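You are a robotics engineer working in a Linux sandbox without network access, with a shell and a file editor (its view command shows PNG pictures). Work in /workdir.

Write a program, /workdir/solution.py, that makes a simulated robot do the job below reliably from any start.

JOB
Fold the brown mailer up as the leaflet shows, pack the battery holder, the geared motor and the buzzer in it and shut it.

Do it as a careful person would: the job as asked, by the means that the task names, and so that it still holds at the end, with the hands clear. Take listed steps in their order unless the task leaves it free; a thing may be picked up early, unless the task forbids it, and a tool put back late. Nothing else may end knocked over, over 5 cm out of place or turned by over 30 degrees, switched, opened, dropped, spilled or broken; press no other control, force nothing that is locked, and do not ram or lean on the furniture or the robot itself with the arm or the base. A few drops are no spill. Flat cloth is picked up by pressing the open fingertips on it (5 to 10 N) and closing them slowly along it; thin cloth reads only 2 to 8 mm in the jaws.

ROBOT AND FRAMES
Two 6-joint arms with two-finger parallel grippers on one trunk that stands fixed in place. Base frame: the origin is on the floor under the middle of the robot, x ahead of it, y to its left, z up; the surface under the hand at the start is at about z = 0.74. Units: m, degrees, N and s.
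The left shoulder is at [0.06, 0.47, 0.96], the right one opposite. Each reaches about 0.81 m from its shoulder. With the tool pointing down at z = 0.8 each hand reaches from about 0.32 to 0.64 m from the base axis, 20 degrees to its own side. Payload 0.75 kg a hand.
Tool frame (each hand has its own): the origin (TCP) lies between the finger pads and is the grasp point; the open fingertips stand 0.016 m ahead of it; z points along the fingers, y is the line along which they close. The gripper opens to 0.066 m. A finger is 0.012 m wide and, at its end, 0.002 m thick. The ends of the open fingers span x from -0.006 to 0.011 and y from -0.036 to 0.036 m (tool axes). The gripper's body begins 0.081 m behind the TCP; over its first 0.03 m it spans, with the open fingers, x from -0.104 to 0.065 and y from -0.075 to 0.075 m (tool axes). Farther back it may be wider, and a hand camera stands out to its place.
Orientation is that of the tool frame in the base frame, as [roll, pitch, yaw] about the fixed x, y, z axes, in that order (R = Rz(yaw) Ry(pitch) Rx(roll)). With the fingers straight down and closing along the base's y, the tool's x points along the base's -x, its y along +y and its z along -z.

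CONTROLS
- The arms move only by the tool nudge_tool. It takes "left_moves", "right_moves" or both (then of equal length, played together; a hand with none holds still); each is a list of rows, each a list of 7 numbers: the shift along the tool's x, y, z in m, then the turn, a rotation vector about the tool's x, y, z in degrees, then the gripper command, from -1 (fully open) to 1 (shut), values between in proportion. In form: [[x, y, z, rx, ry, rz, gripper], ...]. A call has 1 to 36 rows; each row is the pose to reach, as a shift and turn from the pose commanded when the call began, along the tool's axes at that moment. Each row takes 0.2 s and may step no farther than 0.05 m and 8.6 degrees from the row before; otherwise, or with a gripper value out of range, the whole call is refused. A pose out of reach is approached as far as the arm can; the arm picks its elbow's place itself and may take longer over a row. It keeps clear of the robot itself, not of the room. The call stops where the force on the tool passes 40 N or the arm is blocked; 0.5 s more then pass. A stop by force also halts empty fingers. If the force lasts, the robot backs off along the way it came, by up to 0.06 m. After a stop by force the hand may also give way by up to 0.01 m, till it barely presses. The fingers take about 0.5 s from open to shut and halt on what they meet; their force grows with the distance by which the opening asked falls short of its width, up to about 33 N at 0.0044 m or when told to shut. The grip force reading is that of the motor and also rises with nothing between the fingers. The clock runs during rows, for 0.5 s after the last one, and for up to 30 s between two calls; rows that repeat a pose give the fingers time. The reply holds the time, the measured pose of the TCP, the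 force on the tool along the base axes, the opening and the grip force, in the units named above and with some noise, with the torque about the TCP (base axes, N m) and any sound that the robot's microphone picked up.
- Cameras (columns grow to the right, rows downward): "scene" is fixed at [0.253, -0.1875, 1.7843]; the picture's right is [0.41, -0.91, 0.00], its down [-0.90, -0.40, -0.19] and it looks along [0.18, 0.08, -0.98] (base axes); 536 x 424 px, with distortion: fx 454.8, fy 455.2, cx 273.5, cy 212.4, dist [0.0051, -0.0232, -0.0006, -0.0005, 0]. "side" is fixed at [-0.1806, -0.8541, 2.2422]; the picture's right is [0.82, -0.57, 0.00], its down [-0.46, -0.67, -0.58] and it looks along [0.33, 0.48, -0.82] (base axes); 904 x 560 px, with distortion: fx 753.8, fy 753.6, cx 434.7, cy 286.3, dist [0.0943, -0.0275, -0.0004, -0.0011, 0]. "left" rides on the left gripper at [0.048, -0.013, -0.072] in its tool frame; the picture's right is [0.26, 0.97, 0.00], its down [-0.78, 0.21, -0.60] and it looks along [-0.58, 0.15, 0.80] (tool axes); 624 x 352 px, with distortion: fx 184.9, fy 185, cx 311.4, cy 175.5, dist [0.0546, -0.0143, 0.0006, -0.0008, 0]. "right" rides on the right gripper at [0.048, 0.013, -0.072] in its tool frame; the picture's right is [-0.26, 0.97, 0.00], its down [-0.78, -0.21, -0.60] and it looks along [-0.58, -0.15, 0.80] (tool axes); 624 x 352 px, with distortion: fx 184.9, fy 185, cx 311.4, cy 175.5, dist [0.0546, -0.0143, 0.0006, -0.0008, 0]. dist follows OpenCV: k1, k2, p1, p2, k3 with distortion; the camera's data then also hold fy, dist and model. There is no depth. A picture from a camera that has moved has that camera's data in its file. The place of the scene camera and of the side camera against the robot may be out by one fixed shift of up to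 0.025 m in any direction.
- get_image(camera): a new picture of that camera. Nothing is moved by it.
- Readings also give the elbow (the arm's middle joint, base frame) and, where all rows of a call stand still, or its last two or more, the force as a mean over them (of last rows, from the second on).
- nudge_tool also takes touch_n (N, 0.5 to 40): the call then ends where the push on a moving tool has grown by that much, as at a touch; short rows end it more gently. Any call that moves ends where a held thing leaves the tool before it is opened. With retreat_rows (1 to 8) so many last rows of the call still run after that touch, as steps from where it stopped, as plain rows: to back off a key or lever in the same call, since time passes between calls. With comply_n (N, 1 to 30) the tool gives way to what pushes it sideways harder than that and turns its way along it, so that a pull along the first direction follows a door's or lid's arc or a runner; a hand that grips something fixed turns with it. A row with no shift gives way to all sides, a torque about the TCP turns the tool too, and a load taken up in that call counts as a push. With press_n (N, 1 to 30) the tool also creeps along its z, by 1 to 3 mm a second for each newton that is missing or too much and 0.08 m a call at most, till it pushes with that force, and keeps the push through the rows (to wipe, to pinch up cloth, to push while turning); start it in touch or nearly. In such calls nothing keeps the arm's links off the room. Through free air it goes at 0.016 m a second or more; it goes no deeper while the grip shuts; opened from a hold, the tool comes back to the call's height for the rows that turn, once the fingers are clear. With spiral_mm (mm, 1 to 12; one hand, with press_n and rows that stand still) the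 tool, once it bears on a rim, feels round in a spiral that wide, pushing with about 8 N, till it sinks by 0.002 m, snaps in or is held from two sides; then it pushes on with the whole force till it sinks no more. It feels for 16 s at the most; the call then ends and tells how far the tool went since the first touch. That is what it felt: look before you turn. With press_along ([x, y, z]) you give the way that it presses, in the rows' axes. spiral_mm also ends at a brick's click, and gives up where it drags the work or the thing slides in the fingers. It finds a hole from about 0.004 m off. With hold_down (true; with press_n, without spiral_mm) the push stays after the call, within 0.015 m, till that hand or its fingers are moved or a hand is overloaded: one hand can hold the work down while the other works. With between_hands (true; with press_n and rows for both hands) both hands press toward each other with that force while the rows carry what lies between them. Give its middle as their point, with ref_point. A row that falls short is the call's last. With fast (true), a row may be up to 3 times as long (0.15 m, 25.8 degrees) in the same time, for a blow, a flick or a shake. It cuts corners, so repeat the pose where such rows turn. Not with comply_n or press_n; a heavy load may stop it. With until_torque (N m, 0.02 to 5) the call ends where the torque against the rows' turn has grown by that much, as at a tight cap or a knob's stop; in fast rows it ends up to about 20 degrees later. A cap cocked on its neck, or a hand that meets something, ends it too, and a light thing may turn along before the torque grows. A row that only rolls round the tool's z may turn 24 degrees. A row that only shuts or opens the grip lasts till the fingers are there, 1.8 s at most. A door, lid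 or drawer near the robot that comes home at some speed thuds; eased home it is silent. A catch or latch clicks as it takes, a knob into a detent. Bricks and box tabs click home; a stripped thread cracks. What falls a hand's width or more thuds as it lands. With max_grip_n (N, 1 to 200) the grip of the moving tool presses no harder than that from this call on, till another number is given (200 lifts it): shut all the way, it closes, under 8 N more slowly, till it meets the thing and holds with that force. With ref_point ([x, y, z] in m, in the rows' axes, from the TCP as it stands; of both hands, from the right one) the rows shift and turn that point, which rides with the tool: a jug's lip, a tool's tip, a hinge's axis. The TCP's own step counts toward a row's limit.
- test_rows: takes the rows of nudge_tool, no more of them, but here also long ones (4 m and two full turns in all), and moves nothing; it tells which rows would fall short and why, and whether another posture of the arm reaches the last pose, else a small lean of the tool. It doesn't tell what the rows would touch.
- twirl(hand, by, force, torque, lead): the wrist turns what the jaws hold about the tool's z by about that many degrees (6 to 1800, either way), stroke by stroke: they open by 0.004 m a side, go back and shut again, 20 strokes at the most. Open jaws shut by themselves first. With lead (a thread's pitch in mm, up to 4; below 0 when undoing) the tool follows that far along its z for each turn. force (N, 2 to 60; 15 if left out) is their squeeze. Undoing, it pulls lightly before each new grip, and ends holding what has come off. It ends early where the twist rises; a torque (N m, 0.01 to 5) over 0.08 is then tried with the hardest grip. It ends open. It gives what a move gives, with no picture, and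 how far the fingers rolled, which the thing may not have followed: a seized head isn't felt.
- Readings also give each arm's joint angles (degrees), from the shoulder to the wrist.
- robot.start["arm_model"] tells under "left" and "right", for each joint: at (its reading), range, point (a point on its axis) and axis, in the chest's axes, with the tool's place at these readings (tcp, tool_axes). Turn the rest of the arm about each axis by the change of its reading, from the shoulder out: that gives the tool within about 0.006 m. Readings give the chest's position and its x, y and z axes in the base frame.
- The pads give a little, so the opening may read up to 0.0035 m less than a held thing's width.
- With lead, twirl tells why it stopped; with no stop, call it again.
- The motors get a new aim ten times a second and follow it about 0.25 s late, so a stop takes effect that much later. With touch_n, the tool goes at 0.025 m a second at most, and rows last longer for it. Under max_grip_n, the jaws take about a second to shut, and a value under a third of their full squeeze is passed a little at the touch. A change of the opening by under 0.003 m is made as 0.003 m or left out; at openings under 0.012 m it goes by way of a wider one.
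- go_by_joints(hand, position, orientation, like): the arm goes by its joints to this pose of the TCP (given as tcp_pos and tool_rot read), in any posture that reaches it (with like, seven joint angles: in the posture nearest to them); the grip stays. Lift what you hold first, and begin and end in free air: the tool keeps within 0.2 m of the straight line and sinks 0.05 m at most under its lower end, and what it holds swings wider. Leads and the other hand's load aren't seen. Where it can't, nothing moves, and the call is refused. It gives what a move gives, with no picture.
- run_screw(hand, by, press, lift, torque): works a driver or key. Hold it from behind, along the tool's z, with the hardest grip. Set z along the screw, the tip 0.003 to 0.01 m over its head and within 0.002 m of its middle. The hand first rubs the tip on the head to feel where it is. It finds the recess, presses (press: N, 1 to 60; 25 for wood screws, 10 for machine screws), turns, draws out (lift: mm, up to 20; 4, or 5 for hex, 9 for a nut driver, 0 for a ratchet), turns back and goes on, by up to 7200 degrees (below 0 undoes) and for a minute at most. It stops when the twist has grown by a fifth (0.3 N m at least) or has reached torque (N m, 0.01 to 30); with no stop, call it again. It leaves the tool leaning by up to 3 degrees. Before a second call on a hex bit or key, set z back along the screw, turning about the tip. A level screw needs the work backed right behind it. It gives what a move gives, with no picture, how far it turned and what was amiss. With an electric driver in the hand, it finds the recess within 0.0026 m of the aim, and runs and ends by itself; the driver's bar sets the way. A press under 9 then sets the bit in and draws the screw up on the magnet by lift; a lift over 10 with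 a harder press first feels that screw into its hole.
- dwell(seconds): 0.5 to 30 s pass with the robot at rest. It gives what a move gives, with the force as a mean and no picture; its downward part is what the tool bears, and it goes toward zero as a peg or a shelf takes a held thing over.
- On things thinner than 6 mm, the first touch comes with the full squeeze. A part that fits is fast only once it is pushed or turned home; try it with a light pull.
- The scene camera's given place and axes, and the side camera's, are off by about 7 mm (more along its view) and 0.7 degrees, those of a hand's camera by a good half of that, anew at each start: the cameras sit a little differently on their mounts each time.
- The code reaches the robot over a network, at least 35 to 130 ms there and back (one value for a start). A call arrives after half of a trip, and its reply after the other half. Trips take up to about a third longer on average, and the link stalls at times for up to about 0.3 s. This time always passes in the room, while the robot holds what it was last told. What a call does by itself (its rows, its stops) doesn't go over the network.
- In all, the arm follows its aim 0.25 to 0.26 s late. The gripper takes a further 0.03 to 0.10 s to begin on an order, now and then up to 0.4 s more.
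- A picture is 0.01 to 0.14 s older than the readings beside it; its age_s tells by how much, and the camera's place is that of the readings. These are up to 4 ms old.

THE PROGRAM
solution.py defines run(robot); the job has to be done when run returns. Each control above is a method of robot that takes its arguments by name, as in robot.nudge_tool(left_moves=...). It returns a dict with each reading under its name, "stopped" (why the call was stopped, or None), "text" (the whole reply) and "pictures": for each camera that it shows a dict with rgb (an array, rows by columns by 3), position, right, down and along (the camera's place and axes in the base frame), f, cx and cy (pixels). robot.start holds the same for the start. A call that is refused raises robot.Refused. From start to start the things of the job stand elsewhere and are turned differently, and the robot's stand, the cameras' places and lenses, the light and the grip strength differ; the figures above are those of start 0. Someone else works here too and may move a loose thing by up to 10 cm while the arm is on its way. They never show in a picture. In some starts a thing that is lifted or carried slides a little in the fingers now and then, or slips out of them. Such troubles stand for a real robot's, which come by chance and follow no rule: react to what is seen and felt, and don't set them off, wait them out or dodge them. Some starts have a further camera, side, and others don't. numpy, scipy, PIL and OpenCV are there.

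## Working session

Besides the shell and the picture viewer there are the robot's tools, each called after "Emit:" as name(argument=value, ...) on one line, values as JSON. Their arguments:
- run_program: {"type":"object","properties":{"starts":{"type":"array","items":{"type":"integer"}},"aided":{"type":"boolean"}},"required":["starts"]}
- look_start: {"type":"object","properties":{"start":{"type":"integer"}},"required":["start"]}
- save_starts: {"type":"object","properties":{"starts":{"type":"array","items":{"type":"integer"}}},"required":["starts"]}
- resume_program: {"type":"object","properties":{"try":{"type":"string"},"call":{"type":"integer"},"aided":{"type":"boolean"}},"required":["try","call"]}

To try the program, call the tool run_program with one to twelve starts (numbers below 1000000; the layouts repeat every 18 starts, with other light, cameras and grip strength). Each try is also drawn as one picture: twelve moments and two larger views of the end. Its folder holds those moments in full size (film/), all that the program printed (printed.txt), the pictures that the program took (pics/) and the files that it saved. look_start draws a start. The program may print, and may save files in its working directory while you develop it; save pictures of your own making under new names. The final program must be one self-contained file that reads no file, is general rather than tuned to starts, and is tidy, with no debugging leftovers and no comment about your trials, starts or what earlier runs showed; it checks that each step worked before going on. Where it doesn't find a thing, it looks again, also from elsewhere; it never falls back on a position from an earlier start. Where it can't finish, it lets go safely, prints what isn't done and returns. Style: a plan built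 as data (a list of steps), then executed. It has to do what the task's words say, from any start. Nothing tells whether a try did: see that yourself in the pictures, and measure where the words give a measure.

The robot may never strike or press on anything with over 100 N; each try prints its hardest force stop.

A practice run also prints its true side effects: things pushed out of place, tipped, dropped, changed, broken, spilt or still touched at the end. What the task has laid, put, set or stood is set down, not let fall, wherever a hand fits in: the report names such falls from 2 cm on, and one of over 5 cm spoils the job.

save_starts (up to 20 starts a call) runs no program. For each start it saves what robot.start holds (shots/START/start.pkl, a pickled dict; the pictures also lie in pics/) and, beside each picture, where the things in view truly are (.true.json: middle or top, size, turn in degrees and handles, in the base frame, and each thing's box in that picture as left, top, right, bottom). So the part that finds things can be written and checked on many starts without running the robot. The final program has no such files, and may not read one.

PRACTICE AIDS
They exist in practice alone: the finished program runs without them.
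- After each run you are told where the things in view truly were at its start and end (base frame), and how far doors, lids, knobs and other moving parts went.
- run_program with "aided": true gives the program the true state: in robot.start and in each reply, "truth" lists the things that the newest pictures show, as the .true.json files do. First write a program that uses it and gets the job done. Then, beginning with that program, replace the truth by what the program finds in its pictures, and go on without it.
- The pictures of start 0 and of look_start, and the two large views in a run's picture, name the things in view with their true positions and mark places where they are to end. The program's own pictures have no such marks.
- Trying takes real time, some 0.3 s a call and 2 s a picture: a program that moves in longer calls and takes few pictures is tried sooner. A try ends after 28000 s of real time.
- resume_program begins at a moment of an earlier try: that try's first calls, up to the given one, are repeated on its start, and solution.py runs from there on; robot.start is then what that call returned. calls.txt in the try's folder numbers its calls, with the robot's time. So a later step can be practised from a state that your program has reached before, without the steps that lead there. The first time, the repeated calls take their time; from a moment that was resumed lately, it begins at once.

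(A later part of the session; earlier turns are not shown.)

```bash
cd /workdir/dev; cat mk.sh; for f in kin cam blank fing arm cal0; do echo "#### $f"; cat $f.py; done
```

```text
#!/bin/bash
cd /workdir; cat dev/kin.py dev/cam.py dev/blank.py dev/fing.py dev/arm.py dev/cal0.py dev/harness.py dev/util.py dev/move.py dev/card.py dev/track.py dev/ops.py "$@" > solution.py; python3 -c "import ast;ast.parse(open('solution.py').read())"
#### kin
import numpy as np
from scipy.spatial.transform import Rotation as Rot
HANDS = ('left', 'right')
def rx(a):
    c, s = np.cos(a), np.sin(a); return np.array([[1, 0, 0], [0, c, -s], [0, s, c]])
def ry(a):
    c, s = np.cos(a), np.sin(a); return np.array([[c, 0, s], [0, 1, 0], [-s, 0, c]])
def rz(a):
    c, s = np.cos(a), np.sin(a); return np.array([[c, -s, 0], [s, c, 0], [0, 0, 1]])
def pose(R=None, p=(0, 0, 0)):
    T = np.eye(4)
    if R is not None: T[:3, :3] = R
    T[:3, 3] = p
    return T
def inv(T): return pose(T[:3, :3].T, -T[:3, :3].T @ T[:3, 3])
def apply(T, P): return np.asarray(P, float) @ T[:3, :3].T + T[:3, 3]
def rotvec(R): return Rot.from_matrix(R).as_rotvec()
def exp6(v): return pose(Rot.from_rotvec(v[3:]).as_matrix(), v[:3])
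def log6(T): return np.r_[T[:3, 3], rotvec(T[:3, :3])]
def unit(v):
    v = np.asarray(v, float); return v / np.linalg.norm(v)
def from_rpy(p, rpy): return pose(Rot.from_euler('xyz', rpy, degrees=True).as_matrix(), p)
SHOULDER = {'left': np.array([0.06, 0.47, 0.96]), 'right': np.array([0.06, -0.47, 0.96])}
UPPER, FORE, HAND = np.array([0.06, 0, 0.3]), 0.3, 0.1997
Q_LO = np.radians([-175, -104, 2, -175, -105, -175]); Q_HI = np.radians([175, 70, 178, 175, 126, 175])
def chain(h, q):
    """frames after each joint (own joint convention, same for both arms)"""
    R1 = rz(q[0]); R2 = R1 @ ry(q[1]); p0 = SHOULDER[h]
    p1 = p0 + R2 @ UPPER; R3 = R2 @ ry(q[2]); R4 = R3 @ rz(q[3])
    p2 = p1 + R3[:, 2] * FORE; R5 = R4 @ ry(q[4]); R6 = R5 @ rz(q[5])
    return [pose(R1, p0), pose(R2, p0), pose(R3, p1), pose(R4, p2), pose(R5, p2), pose(R6, p2 + R6[:, 2] * HAND)]
def fk(h, q): return chain(h, q)[-1]
def ik(h, T, near=None, flip=None):
    w = T[:3, 3] - T[:3, 2] * HAND - SHOULDER[h]
    a = np.linalg.norm(UPPER); off = np.arctan2(UPPER[0], UPPER[2]); d = np.linalg.norm(w)
    if d >= a + FORE: return None
    q1 = np.arctan2(w[1], w[0])
    q2 = np.arctan2(np.hypot(w[0], w[1]), w[2]) - np.arccos(np.clip((a * a + d * d - FORE ** 2) / (2 * a * d), -1, 1)) - off
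    q3 = np.pi - np.arccos(np.clip((a * a + FORE ** 2 - d * d) / (2 * a * FORE), -1, 1)) + off
    M = (rz(q1) @ ry(q2 + q3)).T @ T[:3, :3]
    sols = []
    for s in (1, -1):
        q5 = s * np.arccos(np.clip(M[2, 2], -1, 1))
        sols.append(np.array([q1, q2, q3, np.arctan2(s * M[1, 2], s * M[0, 2]), q5, np.arctan2(s * M[2, 1], -s * M[2, 0])]))
    if flip is not None: return sols[flip]
    if near is None: return sols[0]
    for q in sols: q[3:] = near[3:] + (q[3:] - near[3:] + np.pi) % (2 * np.pi) - np.pi
    return min(sols, key=lambda q: np.abs(q - near).sum())
def q_read(h, a):
    a = np.radians(np.delete(np.array(a, float), 2))
    return a * (np.array([-1, 1, 1, -1, 1, -1]) if h == 'left' else 1)
#### cam
import cv2
class View:
    def __init__(s, pic):
        s.rgb = np.asarray(pic['rgb']); s.f = np.array([pic['f'], pic.get('fy', pic['f'])]); s.c = np.array([pic['cx'], pic['cy']])
        s.dist = np.array(pic.get('dist', np.zeros(5)), float)
        U, _, V = np.linalg.svd(np.c_[pic['right'], pic['down'], pic['along']])
        s.given = pose(U @ V, pic['position']); s.T = s.given.copy(); s.h, s.w = s.rgb.shape[:2]
    def pixel(s, X):
        z = np.maximum(X[..., 2], 1e-4); x, y = X[..., 0] / z, X[..., 1] / z
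        k1, k2, p1, p2, k3 = s.dist; r2 = np.minimum(x * x + y * y, 4.2); g = 1 + r2 * (k1 + r2 * (k2 + r2 * k3))
        return np.stack([x * g + 2 * p1 * x * y + p2 * (r2 + 2 * x * x), y * g + p1 * (r2 + 2 * y * y) + 2 * p2 * x * y], -1) * s.f + s.c
    def project(s, P, T=None): return s.pixel(apply(inv(s.T if T is None else T), P))
    def rays(s, uv):
        K = np.array([[s.f[0], 0, s.c[0]], [0, s.f[1], s.c[1]], [0, 0, 1]])
        xy = cv2.undistortPointsIter(np.asarray(uv, float).reshape(-1, 1, 2), K, s.dist, None, None, (cv2.TERM_CRITERIA_COUNT, 30, 0)).reshape(-1, 2)
        return np.c_[xy, np.ones(len(xy))]
    def on_plane(s, uv, z):
        d = s.rays(uv) @ s.T[:3, :3].T
        return s.T[:3, 3] + d * ((z - s.T[2, 3]) / d[:, 2])[:, None]
    def plan(s, img, B, xs, ys, z=0.0):
        X, Y = np.meshgrid(xs, ys); uv = s.project(apply(B, np.stack([X, Y, np.full_like(X, z)], -1))).astype(np.float32)
        return cv2.remap(img, uv[..., 0], uv[..., 1], cv2.INTER_LINEAR)
#### blank
HALF_OUTLINE = np.array([[12, -127], [95, -127], [95, -124.5], [124, -124], [148, -111.5], [148, -65], [148, -60], [165.5, -60], [166.3, -57], [240, -53], [240, 53], [166.3, 57], [165.5, 60], [148, 60], [148, 65], [148, 111.5], [124, 124], [100, 124.5], [100, 132.5], [113, 141], [128, 156], [144, 180], [144.3, 213], [87, 236], [81.5, 242], [81.5, 288], [77, 298], [66, 303], [0, 303]]) * 1e-3
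NO_EDGE = (1, 5, 7, 9, 11, 13, 17, 23)
HALF_LINES = np.array([[0, -59, 88, -59], [0, 59, 88, 59], [0, 127, 80, 127], [0, 241, 76, 241], [95, -120, 95, -66], [95, 66, 95, 120], [87.5, 137, 87.5, 230], [98.3, -15, 98.3, 15],
                       [90.5, 21, 90.5, 41], [90.5, -41, 90.5, -21], [100, 61, 143, 61], [100, -61, 143, -61]]) * 1e-3
def blank_marks(step=0.005):
    """points along the blank's outline (with outward normals) and along its dark lines"""
    P, N, K = [], [], []
    def add(a, b, sign, kind):
        n = int(np.linalg.norm(b - a) / step); t = unit(b - a)
        for k in range(n):
            P.append(a + (b - a) * (k + 0.5) / n); N.append(sign * np.array([t[1], -t[0]])); K.append(kind)
    for m in (1, -1):
        H = HALF_OUTLINE * [m, 1]
        for i in range(len(H) - 1):
            if i not in NO_EDGE: add(H[i], H[i + 1], m, i)
        add(np.array([0.24 * m, -0.018]), np.array([0.24 * m, 0.018]), m, 9)
        for i, l in enumerate(HALF_LINES * [m, 1, m, 1]): add(l[:2], l[2:], m, 100 + i)
    return np.array(P), np.array(N), np.array(K)
def brownness(rgb):
    f = cv2.GaussianBlur(rgb.astype(np.float32), (0, 0), 0.7)
    return (f[..., 0] - f[..., 2]) / (f.sum(-1) + 30), f.mean(-1)
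def sample(img, uv):
    uv = uv.astype(np.float32)
    return cv2.remap(img, uv[..., 0], uv[..., 1], cv2.INTER_LINEAR, borderMode=cv2.BORDER_CONSTANT, borderValue=np.nan)
def peak(score, ss, reach):
    k = np.clip(np.argmax(score * (1 - 0.3 * np.abs(ss) / (reach + 1)), 1), 1, len(ss) - 2); i = np.arange(len(k))
    a0, a1, a2 = score[i, k - 1], score[i, k], score[i, k + 1]
    ok = (a0 > 0) & (a2 > 0) & (a1 >= a0) & (a1 >= a2)
    return ss[k] + 0.5 * (ss[1] - ss[0]) * (a0 - a2) / np.minimum(a0 - 2 * a1 + a2, -1e-6), np.where(ok, a1, 0)
def find_marks(v, C, reach, feat, marks):
    """C: camera pose in the blank's frame; returns model points, picture normals and found pixels"""
    br, lum = feat; EP, EN, K = marks; line = K >= 100
    z = np.where((((C[:2, 3] - EP) * EN).sum(1) > 0) & ~line, 0.0, 0.003)
    P = np.c_[EP, z]; X = apply(inv(C), P); uv = v.pixel(X)
    t = v.project(P + 0.001 * np.c_[-EN[:, 1], EN[:, 0], 0 * z], C) - uv; t /= np.linalg.norm(t, axis=1)[:, None] + 1e-9
    n = np.c_[t[:, 1], -t[:, 0]]; mm = (n * (v.project(P + 0.001 * np.c_[EN, 0 * z], C) - uv)).sum(1)
    n *= np.sign(mm)[:, None]; mm = np.abs(mm)
    ss = np.arange(-reach, reach + 0.01, 0.5); G = uv[:, None] + ss[None, :, None] * n[:, None]; N = n[:, None]; Tn = t[:, None]
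    floor = 0.4 * np.percentile(lum, 85)
    step = sample(br, G - 1.5 * N) - sample(br, G + 1.5 * N)
    clear = np.minimum(sample(lum, G - 3.5 * N), sample(lum, G + 3.5 * N)) > floor
    d1, a1 = peak(np.where(clear & np.isfinite(step), step, -1), ss, reach)
    W = np.clip(4 * mm, 2.5, 12)[:, None, None] * N
    L = lambda G: (sample(lum, G) + sample(lum, G + 2 * Tn) + sample(lum, G - 2 * Tn)) / 3
    la, lb, lc = L(G - W), L(G + W), (L(G) + L(G + 0.2 * W) + L(G - 0.2 * W)) / 3
    ridge = 1 - 2 * lc / (la + lb + 1)
    clear = (np.minimum(la, lb) > floor) & (np.abs(la - lb) < 0.2 * la) & (np.minimum(sample(br, G - W), sample(br, G + W)) > 0.6 * np.percentile(br, 95))
    d2, a2 = peak(np.where(clear & np.isfinite(ridge), ridge, -1), ss, reach)
    ok = np.where(line, (a2 > 0.035) & (mm > 0.35), a1 > 0.05) & (X[:, 2] > 0.02) & (np.hypot(X[:, 0], X[:, 1]) < 2.05 * X[:, 2])
    return P[ok], n[ok], (uv + np.where(line, d2, d1)[:, None] * n)[ok], np.nonzero(ok)[0], mm[ok]
def register(v, C0, reaches=(24, 16, 10, 6, 4, 3, 3), prior=(0.01, 0.06), marks=None):
    feat = brownness(v.rgb); marks = marks or blank_marks(); x = np.zeros(6); W = np.repeat(1 / np.array(prior), 3)
    for reach in reaches:
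        P, n, uv, idx, mm = find_marks(v, C0 @ exp6(x), reach, feat, marks)
        if len(P) < 10: return None
        res = lambda x: ((v.project(P, C0 @ exp6(x)) - uv) * n).sum(1)
        for it in range(4):
            r = res(x); J = np.stack([(res(x + e) - r) / 1e-5 for e in 1e-5 * np.eye(6)], 1)
            sc = np.hypot(max(reach / 5, 0.5), 0.3 * mm); w = 1 / (1 + (r / sc) ** 2) / sc ** 2 / 3
            H = J.T @ (J * w[:, None]); x = x - np.linalg.solve(H + np.diag(W ** 2), J.T @ (w * r) + W ** 2 * x)
    r = res(x)
    return dict(C=C0 @ exp6(x), H=H, r=r, P=P, n=n, uv=uv, idx=idx, x=x, mm=mm)
#### fing
TIP_A, TIP_B = np.array([0.0083, 0.0019, 0.0153]), np.array([-0.0014, 0.0, 0.0153])
def finger_marks(width):
    """points on the fingers' outline in the tool frame, the outline's direction there and a point inside"""
    da, db, ex = np.array([0.2, 0.44, -1]), np.array([-0.35, 0.1, -1]), np.array([1., 0, 0])
    steps = np.arange(0.003, 0.03, 0.003)
    lines = [(TIP_A + t * da, da) for t in steps] + [(TIP_B + t * db, db) for t in steps] + [(TIP_B + t * ex, ex) for t in (0.0025, 0.004, 0.0055, 0.007)]
    inside = (TIP_A + TIP_B + 0.02 * (da + db)) / 2
    P = np.array([(p + [0, width / 2, 0]) * [1, s, 1] for s in (1, -1) for p, d in lines])
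    D = np.array([d * [1, s, 1] for s in (1, -1) for p, d in lines])
    I = np.array([(inside + [0, width / 2, 0]) * [1, s, 1] for s in (1, -1) for p, d in lines])
    return P, D, I
def find_fingers(v, M, width, reach):
    P, D, I = finger_marks(width); uv = v.project(P, M); t = v.project(P + 0.001 * D, M) - uv
    n = np.c_[t[:, 1], -t[:, 0]] / np.linalg.norm(t, axis=1)[:, None]; n *= np.sign((n * (uv - v.project(I, M))).sum(1))[:, None]
    lum = cv2.GaussianBlur(v.rgb.mean(-1).astype(np.float32), (0, 0), 0.6); bright = np.percentile(lum, 85)
    ss = np.arange(-reach, reach + 0.01, 0.5); N = n[:, None]; G = uv[:, None] + ss[None, :, None] * N
    step = (sample(lum, G + N) - sample(lum, G - N)) / bright
    clear = (sample(lum, G - 2.5 * N) < 0.45 * bright) & (sample(lum, G + 2.5 * N) > 0.55 * bright)
    d, a = peak(np.where(clear & np.isfinite(step), step, -1), ss, reach); ok = a > 0.12
    return P[ok], n[ok], (uv + d[:, None] * n)[ok]
def solve(res, x, sigma, x0, scale, rounds=4):
    """robust least squares with a Gaussian prior; returns the solution and its information matrix"""
    W = 1 / np.asarray(sigma, float) ** 2
    for k in range(rounds):
        r = res(x)
        if k % 2 == 0: J = np.stack([(res(x + e) - r) / 1e-6 for e in 1e-6 * np.eye(len(x))], 1)
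        w = 1 / (1 + (r / scale) ** 2); H = J.T @ (J * w[:, None])
        x = x - np.linalg.solve(H + np.diag(W), J.T @ (w * r) + W * (x - x0))
    return x, H
#### arm
TABLE = 0.74
def tool_pose(p, z, x_hint):
    z = unit(z); x = np.asarray(x_hint, float); x = unit(x - z * (x @ z))
    return pose(np.c_[x, np.cross(z, x), z], p)
def flat(x, y, yaw): return pose(rz(yaw), [x, y, TABLE])
def gravity(h, q):
    c = chain(h, q)
    masses = [(1, 0.8, apply(c[1], [0.02, 0, 0.21])), (2, 0.32, apply(c[2], [0, 0, 0.1])), (3, 0.41, apply(c[2], [0, 0, 0.25])), (4, 0.115, apply(c[4], [0, 0, 0.04])), (5, 0.85, apply(c[5], [-0.015, 0, -0.105]))]
    out = np.zeros(6)
    for j, k in ((1, 1), (2, 1), (3, 2), (4, 1)):
        a = c[j][:3, k]
        out[j] = sum(9.81 * m * ((p - c[j][:3, 3]) @ [a[1], -a[0], 0]) for i, m, p in masses if i >= j)
    return out
SAG = np.radians([0, 0.14, 0.11, 0.55, 0.15, 0]); PLAY = np.radians([0.12, 0.1, 0.42, 0.18, 0.2, 0.22]); PLAY_LOAD = np.radians([0, 0.075, 0, 0, 0, 0])
CAL_SIGMA = np.r_[[0.003] * 3, [0.005] * 3, [0.005] * 3, [0.008] * 3, [0.015] * 3, [0.06] * 3]
class Arm:
    def __init__(s, h, start):
        s.h = h; s.x = np.zeros(18); s.grip = -1.0; s.views = []; s.fingers = []
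        s.q = q_read(h, start[h + '_joint angles']); s.take(start)
        s.mount0 = inv(s.read) @ View(start['pictures'][h]).given
        s.q_cmd = s.q.copy(); s.q_aim = s.q.copy(); s.side = np.zeros(6); s.bias = np.zeros(6); s.cmd = s.read.copy()
    def take(s, r):
        s.read = from_rpy(r[s.h + '_tcp_pos'], r[s.h + '_tool_rot']); s.width = r[s.h + '_grip_width']
        q = q_read(s.h, r[s.h + '_joint angles']); fine = ik(s.h, s.read, q)
        s.q = fine if fine is not None and np.abs(fine - q).max() < 0.02 else q
        s.force = np.array(r[s.h + '_ft_force'])
    def tool(s, q=None, x=None):
        x = s.x if x is None else x; S = pose(p=SHOULDER[s.h])
        return S @ exp6(x[:6]) @ inv(S) @ fk(s.h, (s.q if q is None else q) + x[12:])
    def mount(s, x=None): return s.mount0 @ exp6((s.x if x is None else x)[6:12])
    def joints(s, T, near):
        S = pose(p=SHOULDER[s.h]); q = ik(s.h, S @ inv(exp6(s.x[:6])) @ inv(S) @ T, near + s.x[12:])
        return None if q is None else q - s.x[12:]
    def aim(s): return s.tool(s.q_aim)
    def order(s, q):
        """the motor command that brings the joints from their last aim to q against weight and friction"""
        s.side = np.clip(s.side + (q - s.q_aim) / np.radians(0.1), -1, 1); s.q_aim = q; g = gravity(s.h, q)
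        s.q_cmd = q - SAG * g + (PLAY + PLAY_LOAD * np.abs(g)) * s.side + s.bias
        return fk(s.h, s.q_cmd)
def calibrate(arms, B, views):
    """fits both arms' joint zeros, stands and camera mounts, and the blank's place, to the registered views"""
    def res(x):
        Bx = B @ pose(rz(x[38]), [x[36], x[37], 0]); out = []
        for i, a in enumerate(arms):
            xa = x[18 * i:18 * i + 18]; M = a.mount(xa)
            out += [L @ log6(inv(Bx @ C) @ a.tool(q, xa) @ M) for h, q, C, L in views if h == a.h]
            out += [((v.project(P, M) - uv) * n).sum(1) for v, P, n, uv in a.fingers]
        return np.concatenate(out)
    x = np.r_[arms[0].x, arms[1].x, 0, 0, 0]
    for scale in (30, 2.5): x, H = solve(res, x, np.r_[CAL_SIGMA, CAL_SIGMA, 0.015, 0.015, 0.03], np.zeros(39), scale)
    arms[0].x, arms[1].x = x[:18], x[18:36]
    return B @ pose(rz(x[38]), [x[36], x[37], 0]), res(x)
def whiten(H): return np.linalg.inv(np.linalg.cholesky(np.linalg.inv(H + np.eye(6)) + np.diag([0.0004 ** 2] * 3 + [0.002 ** 2] * 3)))
class Trouble(Exception): pass
class Rig:
    def __init__(s, robot):
        s.robot = robot; s.arm = {h: Arm(h, robot.start) for h in HANDS}; s.reply = robot.start
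    def take(s, r):
        s.reply = r
        for a in s.arm.values(): a.take(r)
    def jump(s, h, q):
        a = s.arm[h]; T = a.order(q)
        s.take(s.robot.go_by_joints(hand=h, position=T[:3, 3].tolist(), orientation=Rot.from_matrix(T[:3, :3]).as_euler('xyz', degrees=True).tolist(), like=np.insert(np.degrees(q * q_read(h, [np.degrees(1)] * 7)), 2, 0).tolist()))
        a.cmd = T
    def play(s, paths, grips=None, **kw):
        """paths: joint aims, one a row, for one or both hands"""
        n = max(len(p) for p in paths.values()); grips = grips or {}
        for i in range(0, n, 36):
            moves = {}
            for h, p in paths.items():
                a = s.arm[h]; a.grip = grips.get(h, a.grip); back = inv(a.cmd); rows = []
                for q in (list(p) + [p[-1]] * n)[:n][i:i + 36]:
                    a.cmd = a.order(q); v = log6(back @ a.cmd); rows.append(np.r_[v[:3], np.degrees(v[3:]), a.grip].tolist())
                moves[h + '_moves'] = rows
            s.take(s.robot.nudge_tool(**moves, **kw))
            if s.reply['stopped']: raise Trouble(s.reply['stopped'])
    def track(s, h, poses, step=0.02, turn=5.0):
        """joint aims along straight lines through the poses"""
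        a = s.arm[h]; q = a.q_aim; A = a.aim(); out = []
        for T in poses:
            d = T[:3, 3] - A[:3, 3]; w = rotvec(A[:3, :3].T @ T[:3, :3])
            n = int(max(np.linalg.norm(d) / step, np.degrees(np.linalg.norm(w)) / turn)) + 1
            for k in range(1, n + 1):
                q = a.joints(pose(A[:3, :3] @ Rot.from_rotvec(w * k / n).as_matrix(), A[:3, 3] + d * k / n), q)
                if q is None or (q < Q_LO + 0.02).any() or (q > Q_HI - 0.02).any(): raise Trouble('the %s hand cannot reach its aim %s' % (h, q if q is None else np.degrees(q)))
                out.append(q)
            A = T
        return out
    def move(s, h, poses, step=0.02, grip=None, **kw):
        s.play({h: s.track(h, poses, step)}, None if grip is None else {h: grip}, **kw)
    def swing(s, h, q):
        a = s.arm[h]; Q = [a.q_aim + (q - a.q_aim) * t for t in np.linspace(0, 1, 21)]; T = [fk(h, x) for x in Q]
        d = np.array([log6(inv(A) @ B) for A, B in zip(T[:-1], T[1:])])
        n = int(20 * max(np.linalg.norm(d[:, :3], axis=1).max() / 0.032, np.degrees(np.linalg.norm(d[:, 3:], axis=1).max()) / 6.5)) + 1
        return [a.q_aim + (q - a.q_aim) * k / n for k in range(1, n + 1)]
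    def settle(s, h, tol=0.0008, tries=4):
        a = s.arm[h]
        for k in range(tries):
            if np.linalg.norm(a.tool()[:3, 3] - a.aim()[:3, 3]) < tol: return
            e = a.q_aim - a.q; big = np.abs(e) > np.radians([0.06, 0.06, 0.08, 0.2, 0.12, 0.4])
            turn = big & (np.sign(e) * a.side < 0.5)
            a.side = np.where(big, np.sign(e), a.side); a.bias = a.bias + np.where(big & ~turn, 0.9 * e, 0)
            s.play({h: [a.q_aim] * 2})
    def look(s, cam):
        r = s.robot.get_image(camera=cam); v = View(r['pictures'][cam])
        if cam in HANDS:
            a = s.arm[cam]; q = ik(cam, v.given @ inv(a.mount0), a.q); v.q = a.q if q is None else q
            v.T = a.tool(v.q) @ a.mount()
        return v
#### cal0
SIDE = {'left': 1, 'right': -1}
def park_q(rig, h): return rig.arm[h].joints(tool_pose([0.3, 0.47 * SIDE[h], 1.05], [0, 0, -1], [-1, 0, 0]), np.radians([0, 0, 100, 0, 80, 0]))
LOOKS = [(10, 90, 0, 0.02, 0.08), (40, 60, 50, 0.06, 0.08), (50, 100, 100, 0.0, 0.1), (15, 130, 60, 0.0, 0.02), (45, 110, -20, 0.08, 0.06), (40, 25, -50, 0.1, 0.06), (15, 0, -80, 0.04, 0.08), (50, 70, 0, 0.0, 0.03)]
def look_pose(rig, h, B, tilt, az, roll, ahead, aside):
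    a = rig.arm[h]; sg = SIDE[h]; t, az, roll = np.radians([tilt, -sg * az, -sg * roll])
    R = rz(az) @ ry(-t) @ rz(-az) @ rz(roll) @ np.diag([-1., 1, -1])
    d = R @ unit([-0.3, 0, 0.95]); spot = B[:3, 3] + [ahead, sg * aside, 0]
    p = spot - d * 0.18 / max(-d[2], 0.7) - R @ a.mount0[:3, 3]; p[2] = max(p[2], TABLE + 0.09); p[0] = max(p[0], 0.3)
    for k in range(30):
        q = a.joints(pose(R, p), np.radians([-sg * 40, 20, 80, 0, 70, 0]))
        if q is not None and (q > Q_LO + 0.1).all() and (q < Q_HI - 0.1).all() and q[2] > 0.5: return q
        p[:2] += 0.015 * unit((SHOULDER[h] - p)[:2])
def fit_fingers(a, v):
    x = a.x[6:12].copy()
    for reach in (24, 16, 10, 6, 3):
        P, n, uv = find_fingers(v, a.mount0 @ exp6(x), a.width, reach)
        if len(P) < 8: return
        x, H = solve(lambda x: ((v.project(P, a.mount0 @ exp6(x)) - uv) * n).sum(1), x, CAL_SIGMA[6:12], np.zeros(6), reach / 4)
    r = ((v.project(P, a.mount0 @ exp6(x)) - uv) * n).sum(1)
    if 0: print('fingers', len(P), np.abs(r).max().round(2), (x[:3] * 1e3).round(1), np.degrees(x[3:]).round(2))
    if (np.abs(r) < 0.7).sum() >= 36 and len(a.fingers) < 2: a.fingers.append((v, P, n, uv)); a.x[6:12] = x
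def survey(rig, B):
    views = []; arms = [rig.arm[h] for h in HANDS]
    for h in HANDS: rig.jump(h, park_q(rig, h))
    for h in HANDS:
        for spec in LOOKS:
            q = look_pose(rig, h, B, *spec); a = rig.arm[h]
            rig.play({h: rig.swing(h, q) + [q] * 2}); v = rig.look(h)
            if len(a.fingers) < 2: fit_fingers(a, v); v.T = a.tool(v.q) @ a.mount()
            f = register(v, inv(B) @ v.T)
            good = 0 if f is None else (np.abs(f['r']) < 1.2).sum()
            if 0: print(h, np.degrees(q).round(), good, len(f['r']), (f['x'][:3] * 1e3).round(1), np.degrees(f['x'][3:]).round(1))
            if good >= 60 and good > 0.75 * len(f['r']):
                views.append((h, v.q, f['C'], whiten(f['H'])))
                if len(views) % 2: B, r = calibrate(arms, B, views)
        rig.play({h: rig.swing(h, park_q(rig, h))})
    B, r = calibrate(arms, B, views)
    print('res', r.std().round(2), np.abs(r).max().round(1), B[:2, 3], np.degrees(np.arctan2(B[1, 0], B[0, 0])))
    for a in arms[:0]: print((a.x.reshape(6, 3) * np.array([1e3, 57.3, 1e3, 57.3, 57.3, 57.3])[:, None]).round(1).ravel())
    return B
```

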